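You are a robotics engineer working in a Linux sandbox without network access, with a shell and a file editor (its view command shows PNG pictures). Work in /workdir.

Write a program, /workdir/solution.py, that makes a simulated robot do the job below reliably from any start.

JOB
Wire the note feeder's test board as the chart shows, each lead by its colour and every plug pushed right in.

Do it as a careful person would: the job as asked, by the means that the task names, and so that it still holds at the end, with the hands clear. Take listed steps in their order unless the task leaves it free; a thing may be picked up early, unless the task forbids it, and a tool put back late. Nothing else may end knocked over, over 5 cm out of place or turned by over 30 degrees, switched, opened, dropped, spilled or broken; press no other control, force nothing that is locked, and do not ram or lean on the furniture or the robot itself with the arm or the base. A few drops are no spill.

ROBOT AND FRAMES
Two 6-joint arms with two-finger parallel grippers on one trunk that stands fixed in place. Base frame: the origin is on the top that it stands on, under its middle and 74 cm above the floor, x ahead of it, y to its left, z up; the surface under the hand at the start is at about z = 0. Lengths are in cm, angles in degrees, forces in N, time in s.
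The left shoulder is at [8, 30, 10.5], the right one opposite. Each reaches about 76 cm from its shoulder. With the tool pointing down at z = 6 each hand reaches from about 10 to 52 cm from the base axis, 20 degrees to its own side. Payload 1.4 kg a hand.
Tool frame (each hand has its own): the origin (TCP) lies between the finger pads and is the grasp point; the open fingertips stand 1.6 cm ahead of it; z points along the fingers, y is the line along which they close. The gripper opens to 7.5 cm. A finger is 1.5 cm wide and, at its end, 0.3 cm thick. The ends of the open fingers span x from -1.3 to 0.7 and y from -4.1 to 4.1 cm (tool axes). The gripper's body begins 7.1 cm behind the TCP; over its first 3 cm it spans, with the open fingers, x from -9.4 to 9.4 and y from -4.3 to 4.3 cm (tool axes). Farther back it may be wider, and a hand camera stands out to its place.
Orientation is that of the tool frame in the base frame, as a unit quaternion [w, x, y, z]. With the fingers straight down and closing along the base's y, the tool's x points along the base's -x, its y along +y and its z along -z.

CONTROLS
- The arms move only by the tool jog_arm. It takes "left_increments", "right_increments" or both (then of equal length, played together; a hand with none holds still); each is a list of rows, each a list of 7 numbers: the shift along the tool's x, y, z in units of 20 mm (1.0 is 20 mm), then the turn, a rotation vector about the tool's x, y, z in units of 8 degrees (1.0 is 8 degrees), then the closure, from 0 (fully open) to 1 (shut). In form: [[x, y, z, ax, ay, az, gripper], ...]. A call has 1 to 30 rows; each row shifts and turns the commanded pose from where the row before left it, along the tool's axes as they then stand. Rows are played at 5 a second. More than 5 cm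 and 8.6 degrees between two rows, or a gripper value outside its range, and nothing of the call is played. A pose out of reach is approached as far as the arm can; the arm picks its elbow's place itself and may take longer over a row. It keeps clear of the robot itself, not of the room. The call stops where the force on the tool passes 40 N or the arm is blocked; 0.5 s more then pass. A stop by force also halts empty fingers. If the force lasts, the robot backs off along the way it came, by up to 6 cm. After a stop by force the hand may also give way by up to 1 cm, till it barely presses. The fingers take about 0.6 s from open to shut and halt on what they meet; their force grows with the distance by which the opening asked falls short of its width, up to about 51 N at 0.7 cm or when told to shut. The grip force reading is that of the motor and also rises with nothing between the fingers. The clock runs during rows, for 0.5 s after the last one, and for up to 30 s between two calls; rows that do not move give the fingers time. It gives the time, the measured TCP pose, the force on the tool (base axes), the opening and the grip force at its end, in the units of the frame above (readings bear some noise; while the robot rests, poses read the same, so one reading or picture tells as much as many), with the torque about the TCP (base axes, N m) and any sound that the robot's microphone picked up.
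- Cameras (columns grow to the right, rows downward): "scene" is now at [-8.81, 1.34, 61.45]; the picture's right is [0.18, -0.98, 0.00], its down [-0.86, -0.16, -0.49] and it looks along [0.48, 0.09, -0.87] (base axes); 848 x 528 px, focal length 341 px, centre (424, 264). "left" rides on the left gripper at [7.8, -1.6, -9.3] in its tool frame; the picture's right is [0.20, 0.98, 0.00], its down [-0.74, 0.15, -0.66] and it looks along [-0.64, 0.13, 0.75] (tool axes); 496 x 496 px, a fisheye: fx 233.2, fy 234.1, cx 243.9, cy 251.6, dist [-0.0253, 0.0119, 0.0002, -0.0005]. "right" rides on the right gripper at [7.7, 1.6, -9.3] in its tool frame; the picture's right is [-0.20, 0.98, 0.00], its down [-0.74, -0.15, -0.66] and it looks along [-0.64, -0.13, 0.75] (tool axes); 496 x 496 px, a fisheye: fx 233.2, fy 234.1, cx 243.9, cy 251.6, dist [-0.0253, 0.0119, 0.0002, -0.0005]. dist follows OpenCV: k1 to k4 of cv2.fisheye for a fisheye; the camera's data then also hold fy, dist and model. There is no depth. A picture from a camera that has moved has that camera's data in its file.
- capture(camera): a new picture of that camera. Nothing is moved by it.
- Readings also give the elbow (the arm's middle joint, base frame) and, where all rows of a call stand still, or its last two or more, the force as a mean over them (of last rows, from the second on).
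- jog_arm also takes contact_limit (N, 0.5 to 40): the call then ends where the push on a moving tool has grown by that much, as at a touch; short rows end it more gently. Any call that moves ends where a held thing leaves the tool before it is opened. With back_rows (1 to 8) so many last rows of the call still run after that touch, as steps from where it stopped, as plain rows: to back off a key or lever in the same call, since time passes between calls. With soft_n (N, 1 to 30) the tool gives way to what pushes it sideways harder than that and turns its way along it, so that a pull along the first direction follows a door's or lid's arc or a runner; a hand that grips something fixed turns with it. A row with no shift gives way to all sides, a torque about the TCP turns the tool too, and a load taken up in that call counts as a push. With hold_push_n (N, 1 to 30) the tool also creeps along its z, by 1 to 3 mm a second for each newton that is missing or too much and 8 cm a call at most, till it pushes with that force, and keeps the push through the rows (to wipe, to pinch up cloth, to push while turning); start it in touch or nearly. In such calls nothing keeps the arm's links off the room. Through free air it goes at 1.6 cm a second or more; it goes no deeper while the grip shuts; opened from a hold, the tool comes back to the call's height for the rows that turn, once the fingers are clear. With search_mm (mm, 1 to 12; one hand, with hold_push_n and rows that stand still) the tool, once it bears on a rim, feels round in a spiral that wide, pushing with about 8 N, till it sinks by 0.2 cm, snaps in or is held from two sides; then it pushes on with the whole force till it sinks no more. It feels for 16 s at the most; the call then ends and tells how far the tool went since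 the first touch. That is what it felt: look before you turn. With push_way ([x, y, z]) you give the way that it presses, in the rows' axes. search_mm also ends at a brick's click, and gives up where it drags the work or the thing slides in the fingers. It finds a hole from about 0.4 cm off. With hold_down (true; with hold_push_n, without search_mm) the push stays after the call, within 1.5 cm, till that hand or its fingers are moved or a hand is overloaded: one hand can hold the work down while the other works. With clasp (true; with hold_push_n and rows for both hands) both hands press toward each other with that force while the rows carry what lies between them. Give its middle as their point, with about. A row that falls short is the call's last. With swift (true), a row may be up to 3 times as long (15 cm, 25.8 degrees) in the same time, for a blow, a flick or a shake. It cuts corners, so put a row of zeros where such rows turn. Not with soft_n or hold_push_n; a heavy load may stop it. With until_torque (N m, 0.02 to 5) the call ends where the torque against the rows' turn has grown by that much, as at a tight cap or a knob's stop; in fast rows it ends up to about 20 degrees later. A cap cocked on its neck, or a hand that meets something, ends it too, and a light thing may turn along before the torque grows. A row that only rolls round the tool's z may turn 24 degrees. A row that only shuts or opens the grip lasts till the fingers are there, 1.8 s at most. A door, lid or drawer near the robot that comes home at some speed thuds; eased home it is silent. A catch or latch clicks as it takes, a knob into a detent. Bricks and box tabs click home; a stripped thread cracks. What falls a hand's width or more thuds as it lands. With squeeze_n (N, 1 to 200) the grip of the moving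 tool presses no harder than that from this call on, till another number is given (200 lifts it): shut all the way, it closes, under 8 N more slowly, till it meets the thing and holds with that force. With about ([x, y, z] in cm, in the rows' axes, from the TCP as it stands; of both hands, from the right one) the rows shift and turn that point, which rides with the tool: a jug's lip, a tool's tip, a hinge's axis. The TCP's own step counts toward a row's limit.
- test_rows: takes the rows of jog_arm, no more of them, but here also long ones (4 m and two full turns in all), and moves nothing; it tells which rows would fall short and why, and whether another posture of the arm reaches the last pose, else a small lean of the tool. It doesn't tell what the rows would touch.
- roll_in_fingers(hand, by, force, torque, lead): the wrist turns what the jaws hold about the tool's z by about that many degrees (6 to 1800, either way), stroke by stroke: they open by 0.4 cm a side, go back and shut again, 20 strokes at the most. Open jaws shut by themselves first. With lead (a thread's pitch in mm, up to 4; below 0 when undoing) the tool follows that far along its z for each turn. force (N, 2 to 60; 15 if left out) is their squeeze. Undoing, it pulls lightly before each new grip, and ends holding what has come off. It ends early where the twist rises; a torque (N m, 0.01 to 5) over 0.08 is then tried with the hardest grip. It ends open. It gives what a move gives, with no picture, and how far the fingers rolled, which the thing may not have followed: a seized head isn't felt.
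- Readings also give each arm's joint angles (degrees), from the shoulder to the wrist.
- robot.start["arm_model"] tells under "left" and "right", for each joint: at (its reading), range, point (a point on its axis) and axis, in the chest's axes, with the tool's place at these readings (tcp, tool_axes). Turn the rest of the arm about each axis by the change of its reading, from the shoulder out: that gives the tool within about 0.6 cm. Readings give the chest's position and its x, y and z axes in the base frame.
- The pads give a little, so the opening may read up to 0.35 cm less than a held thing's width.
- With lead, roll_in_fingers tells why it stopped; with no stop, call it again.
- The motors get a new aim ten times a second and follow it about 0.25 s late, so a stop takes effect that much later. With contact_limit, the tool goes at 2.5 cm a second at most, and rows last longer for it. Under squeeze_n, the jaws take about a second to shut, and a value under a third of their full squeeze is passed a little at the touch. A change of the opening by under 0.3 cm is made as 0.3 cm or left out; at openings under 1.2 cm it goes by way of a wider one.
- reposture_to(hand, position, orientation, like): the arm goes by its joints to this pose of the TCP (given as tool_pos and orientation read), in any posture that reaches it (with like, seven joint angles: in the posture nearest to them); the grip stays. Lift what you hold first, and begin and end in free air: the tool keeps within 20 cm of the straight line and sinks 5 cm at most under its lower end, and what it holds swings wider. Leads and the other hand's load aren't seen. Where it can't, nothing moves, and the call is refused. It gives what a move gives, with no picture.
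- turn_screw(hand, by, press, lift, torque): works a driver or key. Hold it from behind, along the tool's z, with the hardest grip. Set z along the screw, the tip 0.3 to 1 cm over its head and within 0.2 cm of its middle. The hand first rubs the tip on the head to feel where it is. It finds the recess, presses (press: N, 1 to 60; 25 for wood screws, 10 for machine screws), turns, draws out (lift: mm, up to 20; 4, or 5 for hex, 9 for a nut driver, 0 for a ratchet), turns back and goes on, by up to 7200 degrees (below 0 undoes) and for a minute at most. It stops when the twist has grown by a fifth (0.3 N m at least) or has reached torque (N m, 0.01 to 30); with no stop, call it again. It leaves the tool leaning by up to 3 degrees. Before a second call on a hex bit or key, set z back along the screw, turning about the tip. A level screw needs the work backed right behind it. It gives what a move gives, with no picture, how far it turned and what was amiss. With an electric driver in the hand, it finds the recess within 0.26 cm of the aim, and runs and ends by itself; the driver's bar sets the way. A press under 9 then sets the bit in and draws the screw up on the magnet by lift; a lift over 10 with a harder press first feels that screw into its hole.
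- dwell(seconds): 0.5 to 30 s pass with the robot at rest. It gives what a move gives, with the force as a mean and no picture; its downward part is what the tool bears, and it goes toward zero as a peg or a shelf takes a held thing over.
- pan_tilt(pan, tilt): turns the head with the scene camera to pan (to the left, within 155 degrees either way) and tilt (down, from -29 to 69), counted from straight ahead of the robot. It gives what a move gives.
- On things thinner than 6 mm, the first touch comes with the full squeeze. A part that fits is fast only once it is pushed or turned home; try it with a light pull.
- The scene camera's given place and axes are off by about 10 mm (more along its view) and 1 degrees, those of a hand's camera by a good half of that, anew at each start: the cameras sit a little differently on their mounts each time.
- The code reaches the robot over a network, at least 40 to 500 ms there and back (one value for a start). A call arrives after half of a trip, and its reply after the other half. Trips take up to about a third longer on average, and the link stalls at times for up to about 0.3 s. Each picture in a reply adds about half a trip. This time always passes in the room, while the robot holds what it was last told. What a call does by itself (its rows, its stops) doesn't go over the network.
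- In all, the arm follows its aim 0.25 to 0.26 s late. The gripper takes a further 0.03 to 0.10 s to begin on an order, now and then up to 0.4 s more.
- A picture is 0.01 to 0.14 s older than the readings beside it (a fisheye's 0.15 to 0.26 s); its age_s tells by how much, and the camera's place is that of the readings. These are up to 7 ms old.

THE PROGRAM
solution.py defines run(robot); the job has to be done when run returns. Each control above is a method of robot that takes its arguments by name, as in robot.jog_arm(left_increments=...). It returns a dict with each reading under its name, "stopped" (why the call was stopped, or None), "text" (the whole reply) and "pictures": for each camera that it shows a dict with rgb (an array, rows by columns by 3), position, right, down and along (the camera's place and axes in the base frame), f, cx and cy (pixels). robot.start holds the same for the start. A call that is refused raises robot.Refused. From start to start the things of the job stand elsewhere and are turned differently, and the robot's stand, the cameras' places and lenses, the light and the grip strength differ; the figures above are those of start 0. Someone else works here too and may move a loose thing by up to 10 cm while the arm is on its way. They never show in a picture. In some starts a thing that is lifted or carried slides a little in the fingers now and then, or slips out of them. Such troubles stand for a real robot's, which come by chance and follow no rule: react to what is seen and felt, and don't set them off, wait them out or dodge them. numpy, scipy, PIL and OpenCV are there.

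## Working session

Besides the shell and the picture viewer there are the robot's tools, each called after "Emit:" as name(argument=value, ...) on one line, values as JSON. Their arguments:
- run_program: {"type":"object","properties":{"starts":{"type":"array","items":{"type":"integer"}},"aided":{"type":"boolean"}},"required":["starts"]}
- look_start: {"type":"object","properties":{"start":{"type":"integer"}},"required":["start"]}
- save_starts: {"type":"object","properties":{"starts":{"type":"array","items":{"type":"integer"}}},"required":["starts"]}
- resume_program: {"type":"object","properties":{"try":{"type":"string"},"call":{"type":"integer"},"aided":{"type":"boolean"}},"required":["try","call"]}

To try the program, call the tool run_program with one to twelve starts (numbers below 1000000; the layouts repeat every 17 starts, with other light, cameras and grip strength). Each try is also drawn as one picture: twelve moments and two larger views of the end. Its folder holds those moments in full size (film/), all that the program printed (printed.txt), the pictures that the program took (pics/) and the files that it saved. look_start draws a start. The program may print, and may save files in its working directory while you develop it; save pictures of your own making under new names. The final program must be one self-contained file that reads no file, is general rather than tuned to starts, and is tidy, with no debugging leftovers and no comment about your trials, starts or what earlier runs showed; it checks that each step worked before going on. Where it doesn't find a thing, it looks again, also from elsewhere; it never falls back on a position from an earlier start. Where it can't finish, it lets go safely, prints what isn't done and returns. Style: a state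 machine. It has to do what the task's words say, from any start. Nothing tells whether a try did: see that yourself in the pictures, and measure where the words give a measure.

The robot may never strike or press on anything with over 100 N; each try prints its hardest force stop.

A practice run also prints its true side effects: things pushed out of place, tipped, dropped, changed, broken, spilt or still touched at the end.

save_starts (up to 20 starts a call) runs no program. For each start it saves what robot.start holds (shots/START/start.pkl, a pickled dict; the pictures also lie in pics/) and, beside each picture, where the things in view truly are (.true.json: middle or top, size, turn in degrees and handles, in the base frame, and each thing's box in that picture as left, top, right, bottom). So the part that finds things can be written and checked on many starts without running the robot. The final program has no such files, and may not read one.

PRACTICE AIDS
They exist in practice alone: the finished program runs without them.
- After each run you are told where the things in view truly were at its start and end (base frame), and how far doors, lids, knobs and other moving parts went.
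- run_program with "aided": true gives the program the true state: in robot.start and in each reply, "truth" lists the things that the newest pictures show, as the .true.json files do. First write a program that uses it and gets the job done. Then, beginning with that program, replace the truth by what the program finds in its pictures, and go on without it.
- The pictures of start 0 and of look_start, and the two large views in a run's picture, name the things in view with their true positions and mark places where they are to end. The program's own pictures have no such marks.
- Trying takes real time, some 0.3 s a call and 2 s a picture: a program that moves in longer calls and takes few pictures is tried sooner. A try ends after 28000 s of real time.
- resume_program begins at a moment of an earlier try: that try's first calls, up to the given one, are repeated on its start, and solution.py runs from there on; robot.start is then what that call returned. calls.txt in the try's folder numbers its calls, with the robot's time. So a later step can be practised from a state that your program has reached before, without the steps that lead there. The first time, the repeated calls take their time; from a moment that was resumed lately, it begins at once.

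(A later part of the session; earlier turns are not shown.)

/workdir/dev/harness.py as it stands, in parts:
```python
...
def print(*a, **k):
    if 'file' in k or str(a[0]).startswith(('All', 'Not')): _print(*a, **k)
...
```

Emit:
run_program(starts=[720,721,722,723,724,725,726,727,728,729], aided=false)

```text
start 720: the program ran to its end; ended at 1301 s after 671 calls; force stops 0; side effects: none; picture: runs/067_start720/film.png
truly, at the start (base frame, cm): red lead middle [28.3, 4.3, 0.3]; red plug middle [37.1, 8.5, 0.6], turned 94.0 degrees; red plug middle [38.1, 4.6, 0.6], turned -64.0 degrees; yellow lead middle [29.9, -2.0, 0.3]; yellow plug middle [39.2, 0.8, 0.6], turned 84.0 degrees; yellow plug middle [39.5, -3.2, 0.6], turned -75.0 degrees; blue lead middle [40.2, 61.8, 0.3]; blue plug middle [37.6, 71.2, 0.6], turned 173.0 degrees; blue plug middle [41.6, 71.4, 0.6], turned 15.0 degrees; black lead middle [26.6, -9.7, 0.3]; black plug middle [36.2, -8.3, 0.6], turned 76.0 degrees; black plug middle [36.0, -12.3, 0.6], turned -83.0 degrees; test board middle [30.5, 31.1, 3.0], turned -85.0 degrees; wiring chart middle [60.2, 29.9, 13.3], turned -85.0 degrees
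truly, at the end (base frame, cm): red lead middle [33.7, 42.0, 12.9]; red plug middle [26.4, 41.7, 5.8], turned 31.0 degrees; red plug middle [32.4, 42.3, 5.8], turned -6.0 degrees; yellow lead middle [29.1, 31.2, 14.3]; yellow plug middle [28.1, 23.8, 5.8], turned 75.0 degrees; yellow plug middle [26.8, 37.8, 5.8], turned 54.0 degrees; blue lead middle [31.2, 22.3, 12.1]; blue plug middle [34.5, 20.4, 5.8], turned 6.0 degrees; blue plug middle [28.5, 19.9, 5.8], turned -90.0 degrees; black lead middle [32.2, 31.1, 12.5]; black plug middle [32.8, 38.3, 5.8], turned 85.0 degrees; black plug middle [34.1, 24.4, 5.8], turned -95.0 degrees; test board middle [30.5, 31.1, 3.0], turned -85.0 degrees; yellow t-shirt middle [46.6, 87.8, 3.2], its own corners (two of the hem, then the upper outer ends) [[47.0, 79.9, 0.1], [46.2, 87.1, 0.1], [56.4, 92.7, 0.1], [38.9, 82.3, 0.1]], the middle of its top edge [48.8, 96.2, 0.5], 20% lying open; wiring chart middle [60.2, 29.9, 13.3], turned -85.0 degrees
All eight plugs are in.

start 721: the program ran to its end; ended at 1237 s after 709 calls; force stops 2, the hardest at 40 N; side effects: none; picture: runs/067_start721/film.png
truly, at the start (base frame, cm): red lead middle [26.0, 5.7, 0.4]; red plug middle [34.8, 10.0, 0.6], turned 92.0 degrees; red plug middle [35.7, 6.1, 0.6], turned -73.0 degrees; yellow lead middle [26.2, 0.6, 0.3]; yellow plug middle [36.0, 1.0, 0.6], turned 76.0 degrees; yellow plug middle [35.3, -2.9, 0.6], turned -89.0 degrees; blue lead middle [41.8, 48.2, 0.3]; blue plug middle [37.0, 56.7, 0.6], turned 2.0 degrees; blue plug middle [40.8, 58.0, 0.6], turned 156.0 degrees; black lead middle [37.3, -11.8, 0.3]; black plug middle [46.6, -8.9, 0.6], turned 84.0 degrees; black plug middle [47.0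, -12.9, 0.6], turned -73.0 degrees; test board middle [32.3, 32.4, 3.1], turned -97.0 degrees; wiring chart middle [61.0, 30.3, 13.3], turned -91.0 degrees
truly, at the end (base frame, cm): red lead middle [31.5, 46.1, 12.1]; red plug middle [24.5, 45.0, 5.8], turned 114.0 degrees; red plug middle [30.4, 45.7, 5.8], turned 168.0 degrees; yellow lead middle [26.5, 34.6, 14.3]; yellow plug middle [26.4, 27.2, 5.8], turned 99.0 degrees; yellow plug middle [24.9, 41.0, 5.8], turned 60.0 degrees; blue lead middle [32.3, 23.7, 12.2]; blue plug middle [32.8, 23.8, 5.8], turned 116.0 degrees; blue plug middle [26.9, 23.2, 5.8], turned -131.0 degrees; black lead middle [30.1, 34.9, 13.9]; black plug middle [32.4, 27.8, 5.8], turned 106.0 degrees; black plug middle [30.9, 41.7, 5.8], turned 76.0 degrees; test board middle [28.7, 34.4, 3.0], turned -84.0 degrees; yellow t-shirt middle [46.6, 87.8, 3.2], its own corners (two of the hem, then the upper outer ends) [[47.0, 79.9, 0.1], [46.2, 87.1, 0.1], [56.4, 92.7, 0.1], [38.9, 82.3, 0.1]], the middle of its top edge [48.8, 96.2, 0.5], 20% lying open
present: the left arm was stopped on its way
present: the left arm was stopped on its way
insert: the board has been moved
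All eight plugs are in.

start 722: the program ran to its end; ended at 1216 s after 699 calls; force stops 0; side effects: none; picture: runs/067_start722/film.png
truly, at the start (base frame, cm): red lead middle [27.9, 5.3, 0.3]; red plug middle [37.5, 7.3, 0.6], turned 79.0 degrees; red plug middle [37.5, 3.3, 0.6], turned -81.0 degrees; yellow lead middle [28.0, -1.2, 0.3]; yellow plug middle [37.7, 2.0, 0.6], turned 86.0 degrees; yellow plug middle [37.5, -3.5, 0.6], turned -146.0 degrees; blue lead middle [47.9, 60.0, 0.3]; blue plug middle [43.2, 68.5, 0.6], turned -174.0 degrees; blue plug middle [47.1, 69.7, 0.6], turned 29.0 degrees; black lead middle [38.8, -3.4, 0.3]; black plug middle [48.5, -5.5, 0.6], turned 61.0 degrees; black plug middle [46.8, -9.1, 0.6], turned -61.0 degrees; test board middle [33.0, 29.2, 3.0], turned -96.0 degrees; wiring chart middle [59.5, 28.0, 13.3], turned -92.0 degrees
truly, at the end (base frame, cm): red lead middle [38.8, 40.9, 12.4]; red plug middle [31.3, 40.5, 5.8], turned 4.0 degrees; red plug middle [37.2, 39.8, 5.8], turned -21.0 degrees; yellow lead middle [33.2, 29.9, 13.2]; yellow plug middle [29.3, 22.6, 5.8], turned -159.0 degrees; yellow plug middle [30.8, 36.5, 5.8], turned -102.0 degrees; blue lead middle [31.8, 20.7, 12.3]; blue plug middle [34.8, 17.9, 5.8], turned -29.0 degrees; blue plug middle [28.9, 18.6, 5.8], turned -122.0 degrees; black lead middle [33.0, 30.1, 12.9]; black plug middle [35.2, 21.9, 5.8], turned 91.0 degrees; black plug middle [36.8, 35.8, 5.8], turned 65.0 degrees; test board middle [33.0, 29.2, 3.0], turned -96.0 degrees; yellow t-shirt middle [46.6, 87.8, 3.2], its own corners (two of the hem, then the upper outer ends) [[47.0, 79.9, 0.1], [46.2, 87.1, 0.1], [56.4, 92.7, 0.1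], [38.9, 82.3, 0.1]], the middle of its top edge [48.8, 96.2, 0.5], 20% lying open
pick: the yellow plug is no longer in the left hand
pick: the yellow plug is no longer in the left hand
All eight plugs are in.

start 723: the program ran to its end; ended at 1293 s after 663 calls; force stops 0; side effects: none; picture: runs/067_start723/film.png
truly, at the start (base frame, cm): red lead middle [28.0, 6.3, 0.3]; red plug middle [37.4, 8.8, 0.6], turned 82.0 degrees; red plug middle [37.6, 4.8, 0.6], turned -76.0 degrees; yellow lead middle [28.7, -0.8, 0.3]; yellow plug middle [38.2, 1.4, 0.6], turned 80.0 degrees; yellow plug middle [38.2, -2.6, 0.6], turned -78.0 degrees; blue lead middle [48.7, 60.8, 0.3]; blue plug middle [41.9, 67.7, 0.6], turned -158.0 degrees; blue plug middle [45.2, 69.9, 0.6], turned 44.0 degrees; black lead middle [38.4, -8.4, 0.3]; black plug middle [47.7, -5.6, 0.6], turned 84.0 degrees; black plug middle [48.0, -9.5, 0.6], turned -74.0 degrees; test board middle [30.5, 30.3, 3.0], turned -94.0 degrees; wiring chart middle [61.4, 28.0, 13.3], turned -91.0 degrees
truly, at the end (base frame, cm): red lead middle [35.4, 41.5, 11.5]; red plug middle [34.3, 41.0, 5.8], turned -16.0 degrees; red plug middle [28.3, 41.5, 5.8], turned -82.0 degrees; yellow lead middle [28.2, 30.6, 14.6]; yellow plug middle [27.0, 23.5, 5.8], turned 70.0 degrees; yellow plug middle [28.0, 37.5, 5.8], turned 47.0 degrees; blue lead middle [29.5, 21.8, 12.6]; blue plug middle [32.7, 19.1, 5.8], turned -25.0 degrees; blue plug middle [26.7, 19.6, 5.8], turned -110.0 degrees; black lead middle [31.4, 29.2, 12.2]; black plug middle [33.0, 23.1, 5.8], turned 88.0 degrees; black plug middle [34.0, 37.0, 5.8], turned 54.0 degrees; test board middle [30.5, 30.3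, 3.0], turned -94.0 degrees; yellow t-shirt middle [46.6, 87.8, 3.2], its own corners (two of the hem, then the upper outer ends) [[47.0, 79.9, 0.1], [46.2, 87.1, 0.1], [56.4, 92.7, 0.1], [38.9, 82.3, 0.1]], the middle of its top edge [48.8, 96.2, 0.5], 20% lying open
All eight plugs are in.

start 724: the program ran to its end; ended at 1179 s after 707 calls; force stops 0; side effects: none; picture: runs/067_start724/film.png
truly, at the start (base frame, cm): red lead middle [27.9, 5.3, 0.3]; red plug middle [37.5, 7.3, 0.6], turned 81.0 degrees; red plug middle [37.5, 3.3, 0.6], turned -80.0 degrees; yellow lead middle [27.9, -1.5, 0.3]; yellow plug middle [37.5, 0.5, 0.6], turned 81.0 degrees; yellow plug middle [37.5, -3.5, 0.6], turned -80.0 degrees; blue lead middle [33.7, 52.0, 0.3]; blue plug middle [33.8, 61.8, 0.6], turned 135.0 degrees; blue plug middle [37.7, 61.0, 0.6], turned 22.0 degrees; black lead middle [20.0, -9.2, 0.3]; black plug middle [29.1, -5.7, 0.6], turned 90.0 degrees; black plug middle [29.7, -9.6, 0.6], turned -71.0 degrees; test board middle [31.9, 29.7, 3.1], turned -104.0 degrees; wiring chart middle [59.2, 27.1, 13.3], turned -90.0 degrees
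truly, at the end (base frame, cm): red lead middle [38.0, 42.7, 12.4]; red plug middle [31.7, 41.2, 5.8], turned 24.0 degrees; red plug middle [37.5, 39.7, 5.9], turned -26.0 degrees; yellow lead middle [29.3, 30.9, 14.4]; yellow plug middle [27.4, 23.7, 5.8], turned 68.0 degrees; yellow plug middle [30.7, 37.3, 5.8], turned 48.0 degrees; blue lead middle [29.9, 23.1, 11.1]; blue plug middle [32.2, 18.4, 5.8], turned -11.0 degrees; blue plug middle [26.4, 19.8, 5.8], turned -92.0 degrees; black lead middle [35.0, 29.5, 14.2]; black plug middle [33.2, 22.3, 5.8], turned 91.0 degrees; black plug middle [36.5, 35.8, 5.8], turned 56.0 degrees; test board middle [32.0, 29.8, 3.0], turned -104.0 degrees; yellow t-shirt middle [46.6, 87.8, 3.2], its own corners (two of the hem, then the upper outer ends) [[47.0, 79.9, 0.1], [46.2, 87.1, 0.1], [56.4, 92.7, 0.1], [38.9, 82.3, 0.1]], the middle of its top edge [48.8, 96.2, 0.5], 20% lying open
pick: the left hand shut to 0.0 cm, not on a plug's body
pick: the left hand shut to 0.0 cm, not on a plug's body
All eight plugs are in.

start 725: the program ran to its end; ended at 1145 s after 671 calls; force stops 0; side effects: none; picture: runs/067_start725/film.png
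truly, at the start (base frame, cm): red lead middle [20.0, -0.7, 0.3]; red plug middle [28.6, 3.8, 0.6], turned 95.0 degrees; red plug middle [29.7, 0.0, 0.6], turned -63.0 degrees; yellow lead middle [22.0, -7.2, 0.3]; yellow plug middle [31.3, -4.3, 0.6], turned 85.0 degrees; yellow plug middle [31.7, -8.2, 0.6], turned -73.0 degrees; blue lead middle [40.1, 44.3, 0.3]; blue plug middle [36.7, 53.5, 0.6], turned 159.0 degrees; blue plug middle [40.7, 54.0, 0.6], turned 14.0 degrees; black lead middle [25.0, -15.3, 0.3]; black plug middle [34.1, -11.8, 0.6], turned 88.0 degrees; black plug middle [34.7, -15.8, 0.6], turned -69.0 degrees; test board middle [29.9, 26.6, 3.0], turned -78.0 degrees; wiring chart middle [55.3, 25.3, 13.3], turned -89.0 degrees
truly, at the end (base frame, cm): red lead middle [30.9, 38.3, 13.5]; red plug middle [24.8, 36.8, 5.8], turned 17.0 degrees; red plug middle [30.7, 37.9, 5.8], turned 0.0 degrees; yellow lead middle [26.0, 24.1, 13.3]; yellow plug middle [25.6, 32.8, 5.8], turned 57.0 degrees; yellow plug middle [28.4, 19.1, 5.8], turned -132.0 degrees; blue lead middle [31.1, 18.3, 12.7]; blue plug middle [35.1, 16.4, 5.8], turned 20.0 degrees; blue plug middle [29.2, 15.2, 5.8], turned -90.0 degrees; black lead middle [32.8, 26.8, 14.4]; black plug middle [34.3, 20.3, 5.8], turned 77.0 degrees; black plug middle [31.5, 34.0, 5.8], turned 40.0 degrees; test board middle [29.9, 26.6, 3.0], turned -78.0 degrees; yellow t-shirt middle [41.6, 82.8, 3.2], its own corners (two of the hem, then the upper outer ends) [[42.0, 74.9, 0.1], [41.2, 82.1, 0.1], [51.4, 87.7, 0.1], [33.9, 77.3, 0.1]], the middle of its top edge [43.8, 91.2, 0.5], 20% lying open; wiring chart middle [55.3, 25.3, 13.3], turned -89.0 degrees
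All eight plugs are in.

start 726: the program ran to its end; ended at 1266 s after 678 calls; force stops 1, the hardest at 40 N; side effects: none; picture: runs/067_start726/film.png
truly, at the start (base frame, cm): red lead middle [25.2, -1.8, 0.3]; red plug middle [33.6, 3.1, 0.6], turned 101.0 degrees; red plug middle [34.9, -0.6, 0.6], turned -67.0 degrees; yellow lead middle [27.9, -6.7, 0.3]; yellow plug middle [37.5, -4.5, 0.6], turned 87.0 degrees; yellow plug middle [37.5, -8.5, 0.6], turned -82.0 degrees; blue lead middle [40.5, 52.2, 0.3]; blue plug middle [36.3, 61.0, 0.6], turned -178.0 degrees; blue plug middle [40.2, 61.9, 0.6], turned 25.0 degrees; black lead middle [34.9, -18.4, 0.3]; black plug middle [43.3, -13.4, 0.6], turned 98.0 degrees; black plug middle [44.6, -17.2, 0.6], turned -59.0 degrees; test board middle [30.0, 26.2, 3.0], turned -100.0 degrees; wiring chart middle [59.5, 21.3, 13.3], turned -87.0 degrees
truly, at the end (base frame, cm): red lead middle [32.8, 37.9, 8.1]; red plug middle [29.0, 37.6, 5.8], turned -22.0 degrees; red plug middle [34.9, 36.5, 5.8], turned -59.0 degrees; yellow lead middle [27.0, 27.4, 14.5]; yellow plug middle [25.9, 19.8, 5.9], turned 62.0 degrees; yellow plug middle [28.3, 33.6, 5.8], turned 48.0 degrees; blue lead middle [28.4, 17.7, 12.1]; blue plug middle [31.1, 14.8, 5.8], turned -11.0 degrees; blue plug middle [25.2, 15.9, 5.8], turned -106.0 degrees; black lead middle [30.8, 25.2, 12.7]; black plug middle [31.8, 18.8, 5.8], turned 83.0 degrees; black plug middle [34.2, 32.6, 5.8], turned 59.0 degrees; test board middle [30.0, 26.2, 3.0], turned -100.0 degrees; yellow t-shirt middle [46.6, 82.8, 3.2], its own corners (two of the hem, then the upper outer ends) [[47.0, 74.9, 0.1], [46.2, 82.1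, 0.1], [56.4, 87.7, 0.1], [38.9, 77.3, 0.1]], the middle of its top edge [48.8, 91.2, 0.5], 20% lying open
All eight plugs are in.

start 727: the program ran to its end; ended at 1197 s after 661 calls; force stops 0; side effects: none; picture: runs/067_start727/film.png
truly, at the start (base frame, cm): red lead middle [29.0, 6.6, 0.3]; red plug middle [38.4, 9.0, 0.6], turned 82.0 degrees; red plug middle [38.7, 5.0, 0.6], turned -69.0 degrees; yellow lead middle [27.3, 0.4, 0.3]; yellow plug middle [37.1, 1.4, 0.6], turned -27.0 degrees; yellow plug middle [36.6, -2.6, 0.6], turned -117.0 degrees; blue lead middle [36.8, 62.3, 0.3]; blue plug middle [36.3, 72.0, 0.6], turned 160.0 degrees; blue plug middle [40.3, 71.4, 0.6], turned 2.0 degrees; black lead middle [39.4, -3.6, 0.3]; black plug middle [49.1, -3.7, 0.6], turned 62.0 degrees; black plug middle [48.2, -7.6, 0.6], turned -87.0 degrees; test board middle [33.8, 31.6, 3.0], turned -76.0 degrees; wiring chart middle [60.9, 33.2, 13.3], turned -91.0 degrees
truly, at the end (base frame, cm): red lead middle [34.9, 43.2, 13.4]; red plug middle [28.2, 41.6, 5.8], turned 42.0 degrees; red plug middle [34.0, 43.0, 5.8], turned -2.0 degrees; yellow lead middle [31.9, 31.1, 14.6]; yellow plug middle [29.2, 37.7, 5.8], turned -121.0 degrees; yellow plug middle [32.6, 24.1, 5.8], turned -108.0 degrees; blue lead middle [41.1, 21.7, 8.4]; blue plug middle [39.4, 21.7, 5.8], turned 18.0 degrees; blue plug middle [33.5, 20.2, 5.8], turned -89.0 degrees; black lead middle [36.5, 32.3, 14.5]; black plug middle [38.4, 25.6, 5.8], turned 86.0 degrees; black plug middle [35.0, 39.1, 5.8], turned 66.0 degrees; test board middle [33.8, 31.6, 3.0], turned -76.0 degrees; wiring chart middle [60.9, 33.2, 13.3], turned -91.0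 degrees; yellow t-shirt middle [46.6, 87.8, 3.2], its own corners (two of the hem, then the upper outer ends) [[47.0, 79.9, 0.1], [46.2, 87.1, 0.1], [56.4, 92.7, 0.1], [38.9, 82.3, 0.1]], the middle of its top edge [48.8, 96.2, 0.5], 20% lying open
pick: the blue cord lies against the red plug
All eight plugs are in.

start 728: the program ran to its end; ended at 2066 s after 1176 calls; force stops 1, the hardest at 44 N; side effects: none; picture: runs/067_start728/film.png
truly, at the start (base frame, cm): red lead middle [24.5, 1.0, 0.3]; red plug middle [34.1, 2.8, 0.6], turned 76.0 degrees; red plug middle [34.0, -1.2, 0.6], turned -79.0 degrees; yellow lead middle [27.5, -6.7, 0.3]; yellow plug middle [37.0, -4.3, 0.6], turned -103.0 degrees; yellow plug middle [37.1, -8.3, 0.6], turned 170.0 degrees; blue lead middle [40.8, 46.3, 0.3]; blue plug middle [38.8, 55.9, 0.6], turned 177.0 degrees; blue plug middle [42.9, 56.1, 0.6], turned 179.0 degrees; black lead middle [34.9, -7.1, 0.3]; black plug middle [44.1, -10.8, 0.6], turned -123.0 degrees; black plug middle [41.7, -14.1, 0.6], turned -123.0 degrees; test board middle [31.8, 24.9, 3.1], turned -101.0 degrees; wiring chart middle [59.1, 23.8, 13.3], turned -89.0 degrees
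truly, at the end (base frame, cm): red lead middle [38.4, 33.8, 12.2]; red plug middle [30.9, 36.0, 5.8], turned 0.0 degrees; red plug middle [36.8, 34.9, 5.8], turned -29.0 degrees; yellow lead middle [31.7, 24.4, 9.2]; yellow plug middle [27.6, 18.4, 5.8], turned 175.0 degrees; yellow plug middle [30.2, 32.1, 5.8], turned -98.0 degrees; blue lead middle [31.0, 17.6, 7.7]; blue plug middle [29.9, 11.5, 3.6], turned 141.0 degrees; blue plug middle [26.8, 14.4, 5.8], turned -109.0 degrees; black lead middle [32.7, 24.7, 9.5]; black plug middle [33.5, 17.2, 5.8], turned 80.0 degrees; black plug middle [36.1, 31.0, 5.8], turned 73.0 degrees; test board middle [31.8, 24.7, 3.0], turned -101.0 degrees; yellow t-shirt middle [46.6, 82.8, 3.2], its own corners (two of the hem, then the upper outer ends) [[47.0, 74.9, 0.1], [46.2, 82.1, 0.1], [56.4, 87.7, 0.1], [38.9, 77.3, 0.1]], the middle of its top edge [48.8, 91.2, 0.5], 20% lying open
truly, parts that move: hole punch lever turns from 0 (shut) to 16 (open) degrees: -0 at the start, -0 to -0 on the way, -0 at the end
pick: the left hand shut to 0.0 cm, not on a plug's body
check: no plug is seen standing in socket MOTOR +
pick: the left camera does not show the blue plug where it was
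find: no loose blue plug is to be seen
pick: neither hand can get at the blue plug
pick: the right hand shut to 0.0 cm, not on a plug's body
pick: neither hand can get at the blue plug
pick: neither hand can get at the blue plug
pick: neither hand can get at the blue plug
pick: neither hand can get at the blue plug
pick: neither hand can get at the blue plug
pick: the left hand shut to 0.0 cm, not on a plug's body
pick: neither hand can get at the blue plug
pick: neither hand can get at the blue plug
pick: the left arm was stopped on its way
pick: the left arm was stopped on its way
pick: the left arm was stopped on its way
pick: the left arm was stopped on its way
pick: the left arm was stopped on its way
pick: the left hand shut to 0.0 cm, not on a plug's body
pick: neither hand can get at the blue plug
pick: the left hand shut to 0.0 cm, not on a plug's body
pick: neither hand can get at the blue plug
pick: neither hand can get at the blue plug
pick: neither hand can get at the blue plug
pick: neither hand can get at the blue plug
pick: neither hand can get at the blue plug
pick: neither hand can get at the blue plug
pick: neither hand can get at the blue plug
pick: neither hand can get at the blue plug
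pick: neither hand can get at the blue plug
pick: neither hand can get at the blue plug
pick: neither hand can get at the blue plug
pick: neither hand can get at the blue plug
pick: neither hand can get at the blue plug
pick: neither hand can get at the blue plug
pick: neither hand can get at the blue plug
pick: neither hand can get at the blue plug
pick: neither hand can get at the blue plug
pick: neither hand can get at the blue plug
pick: neither hand can get at the blue plug
Not done: no plug has snapped home at MOTOR +.

start 729: the program ran to its end; ended at 1306 s after 677 calls; force stops 0; side effects: none; picture: runs/067_start729/film.png
truly, at the start (base frame, cm): red lead middle [24.1, 9.3, 0.3]; red plug middle [33.8, 10.3, 0.6], turned 73.0 degrees; red plug middle [33.4, 6.3, 0.6], turned -85.0 degrees; yellow lead middle [24.4, -2.6, 0.3]; yellow plug middle [33.3, 1.2, 0.6], turned 83.0 degrees; yellow plug middle [34.1, -2.8, 0.6], turned -174.0 degrees; blue lead middle [42.7, 57.7, 0.3]; blue plug middle [36.3, 65.0, 0.6], turned -162.0 degrees; blue plug middle [39.7, 67.0, 0.6], turned 41.0 degrees; black lead middle [35.0, -3.1, 0.3]; black plug middle [41.9, 3.7, 0.6], turned 107.0 degrees; black plug middle [44.0, 0.3, 0.6], turned -44.0 degrees; test board middle [32.9, 32.3, 3.0], turned -82.0 degrees; wiring chart middle [59.8, 26.1, 13.3], turned -90.0 degrees
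truly, at the end (base frame, cm): red lead middle [34.9, 45.5, 10.3]; red plug middle [34.3, 43.6, 5.8], turned -16.0 degrees; red plug middle [28.3, 42.7, 5.8], turned -52.0 degrees; yellow lead middle [30.2, 32.0, 14.6]; yellow plug middle [28.9, 38.8, 5.8], turned -130.0 degrees; yellow plug middle [31.0, 24.9, 5.8], turned -113.0 degrees; blue lead middle [33.9, 23.8, 12.2]; blue plug middle [37.5, 21.8, 5.8], turned 5.0 degrees; blue plug middle [31.6, 21.0, 5.8], turned -91.0 degrees; black lead middle [34.8, 32.6, 14.3]; black plug middle [36.9, 25.8, 5.8], turned 81.0 degrees; black plug middle [34.9, 39.6, 5.8], turned 89.0 degrees; test board middle [32.9, 32.3, 3.0], turned -82.0 degrees; yellow t-shirt middle [46.6, 87.8, 3.2], its own corners (two of the hem, then the upper outer ends) [[47.0, 79.9, 0.1], [46.2, 87.1, 0.1], [56.4, 92.7, 0.1], [38.9, 82.3, 0.1]], the middle of its top edge [48.8, 96.2, 0.5], 20% lying open
All eight plugs are in.
```

```bash
cd /workdir; md5sum solution.py /tmp/sol_067.py runs/067_start728/solution.py; python3 dev/pc.py 067_start728 500-780 -l; awk '$1>=530 && $1<=720' runs/067_start728/calls.txt | awk '{printf "%s:%s ", $1, substr($4,1,3)} END {print ""}'
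```

```text
9d57eeadc1de137128ae364ca2712618  solution.py
9d57eeadc1de137128ae364ca2712618  /tmp/sol_067.py
9d57eeadc1de137128ae364ca2712618  runs/067_start728/solution.py
501@829l 505@837l 508@844r 510@845r 520@861l 522@864l 524@866l 531@876l 535@883l 537@888l 539@893l 556@916l 560@922l 562@924l 568@930l 576@956l 580@964r 583@967r 592@981l 594@984l 596@985l 604@996l 612@1016l 614@1021l 616@1026l 633@1049l 637@1055l 641@1064l 644@1067l 650@1073l 653@1078l 656@1084r 659@1086r 667@1099l 669@1102l 671@1104l 680@1116l 684@1124l 686@1128l 688@1133l 707@1157l 709@1162l 716@1173l 718@1177l 720@1181l 722@1184l 724@1188l 726@1193l 728@1199l 730@1203l 732@1207l 737@1218l 744@1230l 746@1234l 748@1238l 750@1243l 753@1254r 756@1266l 758@1271l 760@1278l 762@1281l 764@1284l 766@1288l 768@1295l 775@1311l
530:jog 531:cap 532:jog 533:jog 534:jog 535:cap 536:jog 537:cap 538:jog 539:cap 540:jog 541:jog 542:jog 543:jog 544:jog 545:jog 546:jog 547:jog 548:rep 549:jog 550:jog 551:jog 552:jog 553:jog 554:jog 555:jog 556:cap 557:rep 558:rep 559:jog 560:cap 561:jog 562:cap 563:jog 564:jog 565:jog 566:jog 567:jog 568:cap 569:jog 570:jog 571:jog 572:jog 573:jog 574:jog 575:jog 576:cap 577:jog 578:jog 579:jog 580:cap 581:jog 582:jog 583:cap 584:jog 585:jog 586:jog 587:jog 588:jog 589:jog 590:jog 591:jog 592:cap 593:jog 594:cap 595:jog 596:cap 597:jog 598:jog 599:jog 600:jog 601:jog 602:jog 603:jog 604:cap 605:jog 606:jog 607:jog 608:jog 609:jog 610:jog 611:jog 612:cap 613:jog 614:cap 615:jog 616:cap 617:jog 618:jog 619:jog 620:jog 621:jog 622:jog 623:jog 624:jog 625:rep 626:jog 627:jog 628:jog 629:jog 630:jog 631:jog 632:jog 633:cap 634:jog 635:rep 636:jog 637:cap 638:rep 639:rep 640:jog 641:cap 642:jog 643:jog 644:cap 645:jog 646:jog 647:jog 648:jog 649:jog 650:cap 651:jog 652:jog 653:cap 654:jog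 655:jog 656:cap 657:jog 658:jog 659:cap 660:jog 661:jog 662:jog 663:jog 664:jog 665:jog 666:jog 667:cap 668:jog 669:cap 670:jog 671:cap 672:jog 673:jog 674:jog 675:jog 676:jog 677:jog 678:jog 679:jog 680:cap 681:jog 682:jog 683:jog 684:cap 685:jog 686:cap 687:jog 688:cap 689:jog 690:jog 691:jog 692:jog 693:jog 694:jog 695:jog 696:jog 697:rep 698:jog 699:jog 700:jog 701:jog 702:rep 703:jog 704:jog 705:jog 706:jog 707:cap 708:jog 709:cap 710:jog 711:jog 712:jog 713:jog 714:jog 715:jog 716:cap 717:jog 718:cap 719:jog 720:cap 
```

View /workdir/runs/067_start728/film.png

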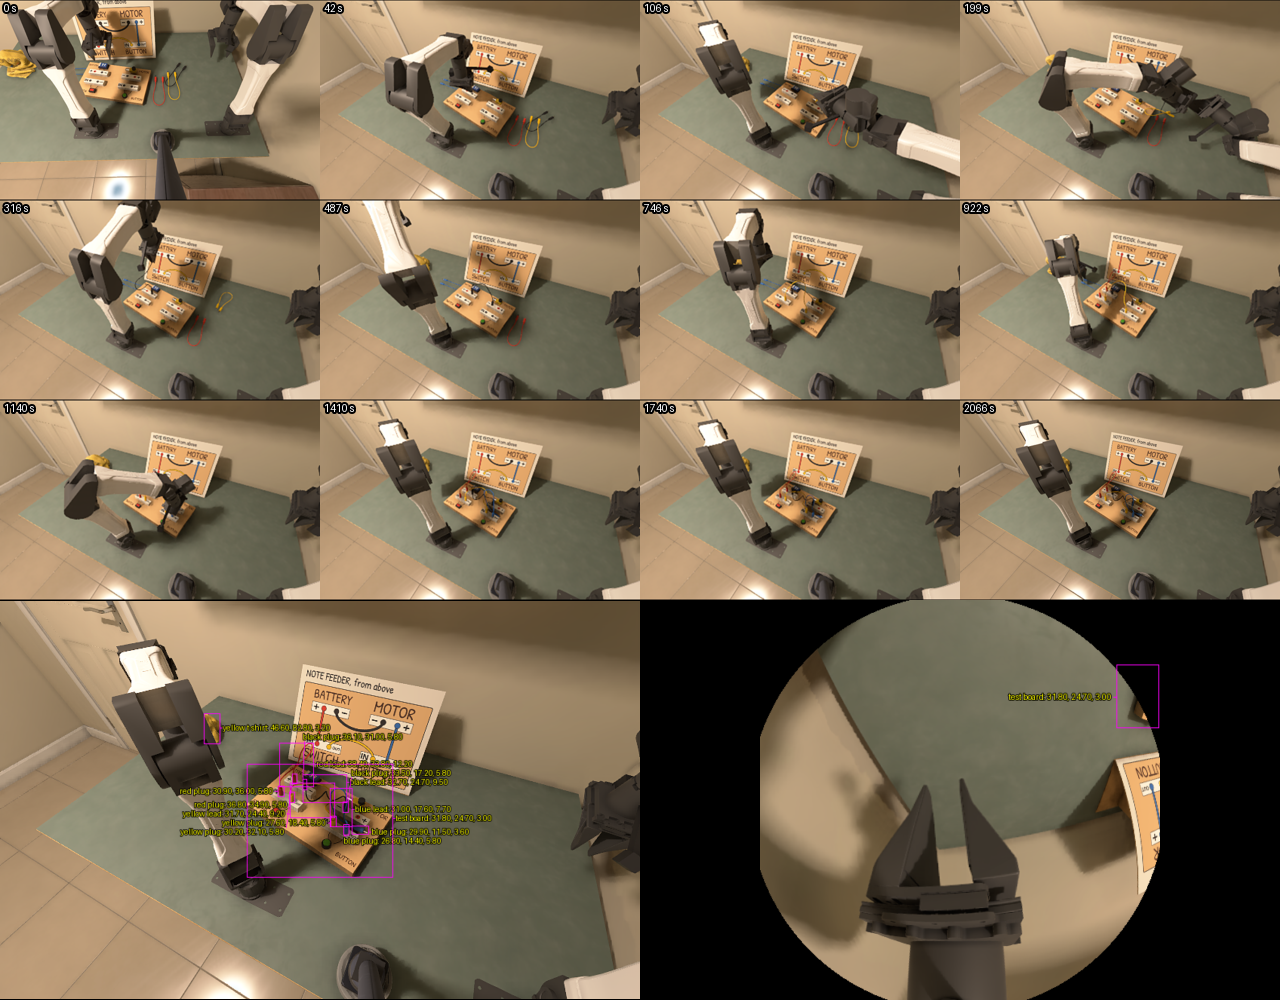

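```bash
cd /workdir; python3 dev/pc.py 067_start728 612,616,633,637,650,653,680,684,688,707,709,716 -c 4 -s 0.9; cp /tmp/m.png /tmp/m728.png
python3 dev/pc.py 067_start721 0-709 -l | fold -w 200; awk '{printf "%s:%s ", $1, substr($4,1,3)} END {print ""}' runs/067_start721/calls.txt | fold -w 220 | grep -n rep | head -30; cat runs/067_start722/printed.txt
```

```text
612@1016l 616@1026l 633@1049l 637@1055l 650@1073l 653@1078l 680@1116l 684@1124l 688@1133l 707@1157l 709@1162l 716@1173l
4@6s 6@11l 8@15l 10@19l 12@21l 14@24l 16@26l 18@30l 20@36l 22@40l 24@43l 26@46l 28@49l 30@53l 32@55l 35@77r 37@79r 39@82r 41@85r 43@88r 45@91r 47@96r 49@99r 51@102r 53@104r 56@112r 58@115r 61@135l 64@
146l 66@156l 68@162l 70@168l 72@175l 76@184l 80@188l 88@198l 91@204l 94@210r 96@212r 106@228l 108@231l 112@235l 119@246l 128@274l 130@280l 132@285l 145@304l 147@309l 151@317l 153@319l 159@326l 163@334
l 167@343r 170@346r 180@363l 182@366l 184@368l 194@382l 197@388l 199@393l 201@398l 203@403l 205@408l 207@413l 232@444l 236@452l 238@454l 244@461l 247@466l 250@473r 252@475r 262@491l 264@494l 267@498l 
275@509l 284@536l 286@542l 288@546l 305@571l 307@576l 311@582l 313@584l 319@591l 323@599l 326@607r 328@609r 338@625l 340@629l 344@634l 354@648l 357@654l 359@659l 361@664l 377@684l 379@688l 383@696l 38
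5@698l 391@704l 394@710l 397@716r 399@718r 409@734l 411@737l 413@739l 421@749l 430@776l 432@781l 434@786l 450@807l 452@811l 457@822l 459@824l 465@830l 469@840l 472@848r 475@851r 485@867l 487@870l 489@
872l 497@885l 501@893l 503@898l 505@903l 519@923l 523@932l 525@934l 531@940l 549@968l 551@972l 555@978l 557@980l 563@986l 571@1013l 574@1019r 576@1021r 586@1037l 588@1040l 590@1042l 600@1055l 608@1077
l 619@1101l 621@1106l 623@1110l 640@1131l 642@1135l 646@1144l 648@1146l 654@1152l 657@1156l 660@1163r 662@1165r 672@1181l 674@1184l 676@1186l 683@1195l 687@1203l 689@1208l 691@1213l
3:5:jog 66:cap 67:jog 68:cap 69:jog 70:cap 71:jog 72:cap 73:rep 74:rep 75:jog 76:cap 77:jog 78:jog 79:jog 80:cap 81:jog 82:jog 83:jog 84:jog 85:jog 86:jog 87:jog 88:cap 89:jog 90:jog 91:cap 92:jog 93:jog 94:cap 95:jog 96:c
5:jog 125:jog 126:jog 127:jog 128:cap 129:jog 130:cap 131:jog 132:cap 133:jog 134:jog 135:jog 136:jog 137:jog 138:rep 139:jog 140:jog 141:jog 142:jog 143:jog 144:jog 145:cap 146:jog 147:cap 148:rep 149:rep 150:jog 151:cap 
8:207:cap 208:jog 209:jog 210:jog 211:jog 212:jog 213:jog 214:rep 215:jog 216:jog 217:jog 218:jog 219:jog 220:jog 221:jog 222:jog 223:jog 224:rep 225:jog 226:jog 227:jog 228:jog 229:jog 230:jog 231:jog 232:cap 233:rep 234:
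9:rep 235:jog 236:cap 237:jog 238:cap 239:jog 240:jog 241:jog 242:jog 243:jog 244:cap 245:jog 246:jog 247:cap 248:jog 249:jog 250:cap 251:jog 252:cap 253:jog 254:jog 255:jog 256:jog 257:jog 258:jog 259:jog 260:jog 261:jog 
11:jog 290:jog 291:jog 292:jog 293:jog 294:jog 295:jog 296:jog 297:rep 298:jog 299:jog 300:jog 301:jog 302:jog 303:jog 304:jog 305:cap 306:jog 307:cap 308:rep 309:rep 310:jog 311:cap 312:jog 313:cap 314:jog 315:jog 316:jog 
13:cap 345:jog 346:jog 347:jog 348:jog 349:jog 350:jog 351:jog 352:jog 353:jog 354:cap 355:jog 356:jog 357:cap 358:jog 359:cap 360:jog 361:cap 362:jog 363:jog 364:jog 365:jog 366:jog 367:jog 368:jog 369:jog 370:rep 371:jog 
14:372:jog 373:jog 374:jog 375:jog 376:jog 377:cap 378:jog 379:cap 380:rep 381:rep 382:jog 383:cap 384:jog 385:cap 386:jog 387:jog 388:jog 389:jog 390:jog 391:cap 392:jog 393:jog 394:cap 395:jog 396:jog 397:cap 398:jog 399:
16:427:jog 428:jog 429:jog 430:cap 431:jog 432:cap 433:jog 434:cap 435:jog 436:jog 437:jog 438:jog 439:jog 440:jog 441:jog 442:rep 443:jog 444:jog 445:jog 446:jog 447:jog 448:jog 449:jog 450:cap 451:jog 452:cap 453:rep 454:
17:rep 455:jog 456:jog 457:cap 458:jog 459:cap 460:jog 461:jog 462:jog 463:jog 464:jog 465:cap 466:jog 467:jog 468:jog 469:cap 470:jog 471:jog 472:cap 473:jog 474:jog 475:cap 476:jog 477:jog 478:jog 479:jog 480:jog 481:jog 
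19:jog 510:jog 511:jog 512:rep 513:jog 514:jog 515:jog 516:jog 517:jog 518:jog 519:cap 520:rep 521:rep 522:jog 523:cap 524:jog 525:cap 526:jog 527:jog 528:jog 529:jog 530:jog 531:cap 532:jog 533:rep 534:jog 535:jog 536:jog 
20:537:jog 538:jog 539:rep 540:jog 541:jog 542:jog 543:jog 544:jog 545:jog 546:jog 547:jog 548:jog 549:cap 550:jog 551:cap 552:rep 553:rep 554:jog 555:cap 556:jog 557:cap 558:jog 559:jog 560:jog 561:jog 562:jog 563:cap 564:
23:cap 620:jog 621:cap 622:jog 623:cap 624:jog 625:jog 626:jog 627:jog 628:jog 629:jog 630:jog 631:jog 632:rep 633:jog 634:jog 635:jog 636:jog 637:jog 638:jog 639:jog 640:cap 641:jog 642:cap 643:rep 644:rep 645:jog 646:cap 
25:cap 675:jog 676:cap 677:jog 678:jog 679:jog 680:jog 681:jog 682:jog 683:cap 684:jog 685:jog 686:jog 687:cap 688:jog 689:cap 690:jog 691:cap 692:jog 693:jog 694:jog 695:jog 696:jog 697:jog 698:jog 699:rep 700:jog 701:jog 
pick: the yellow plug is no longer in the left hand
pick: the yellow plug is no longer in the left hand
All eight plugs are in.
```

View /tmp/m728.png

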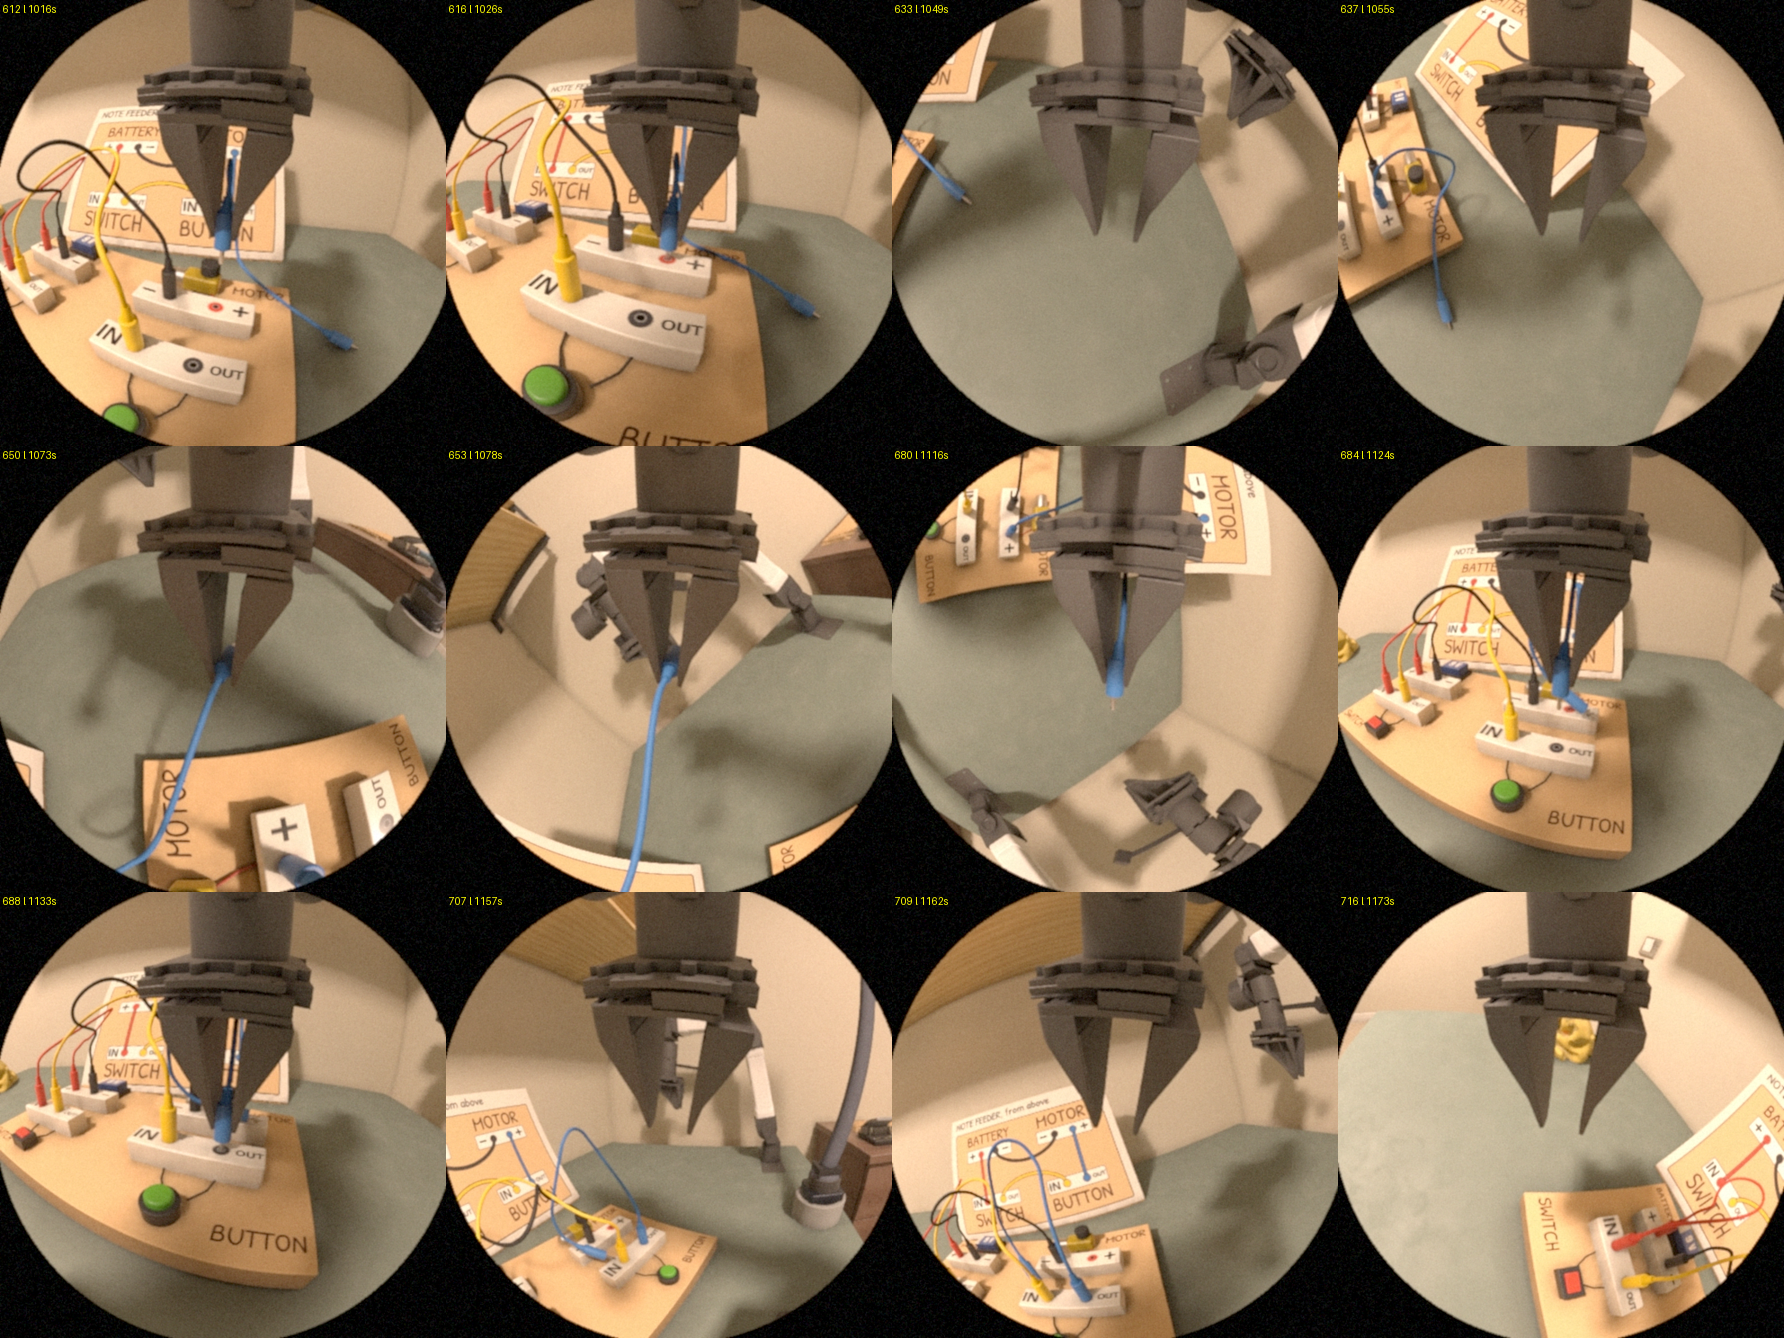

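```bash
cd /workdir; python3 dev/pc.py 067_start721 505,519,523,531,549,551,563,600,608,619,621,687 -c 4 -s 0.8; python3 -c "import math; print(math.dist((32.3,32.4),(28.7,34.4)))"; md5sum solution.py
```

```text
505@903l 519@923l 523@932l 531@940l 549@968l 551@972l 563@986l 600@1055l 608@1077l 619@1101l 621@1106l 687@1203l
4.118252056394798
9d57eeadc1de137128ae364ca2712618  solution.py
```

View /tmp/m.png

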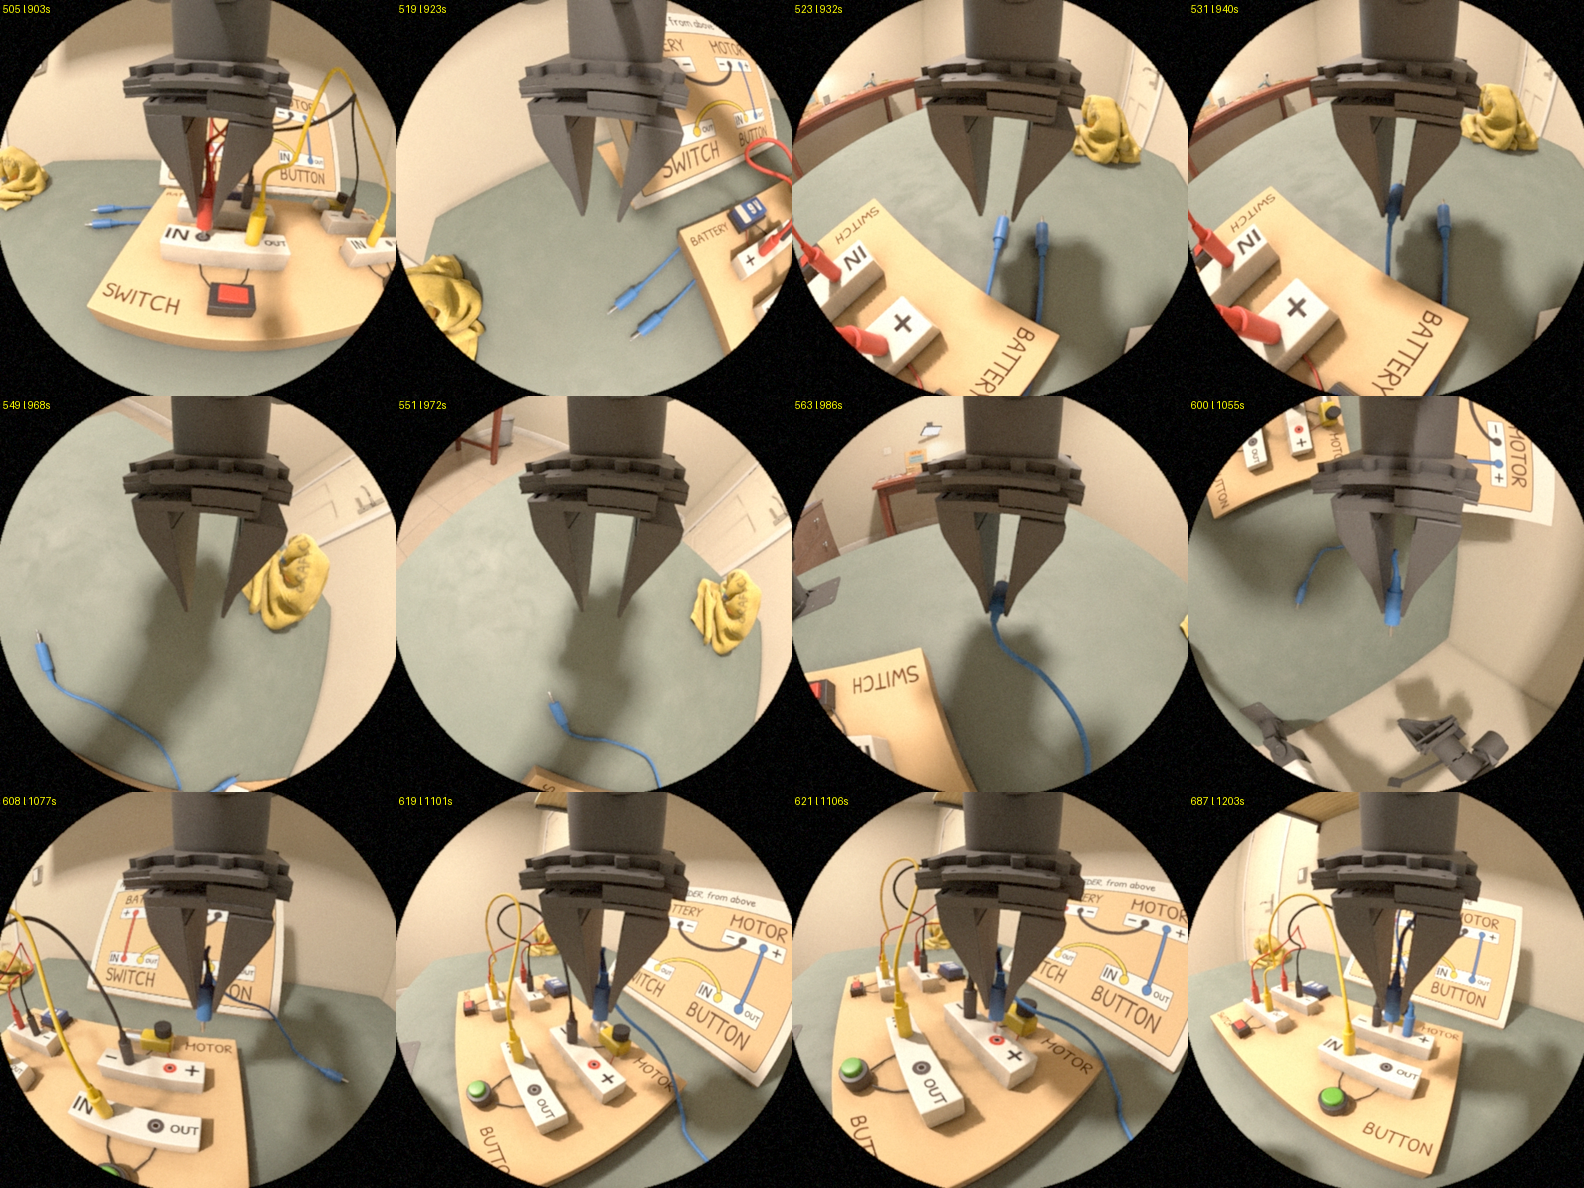

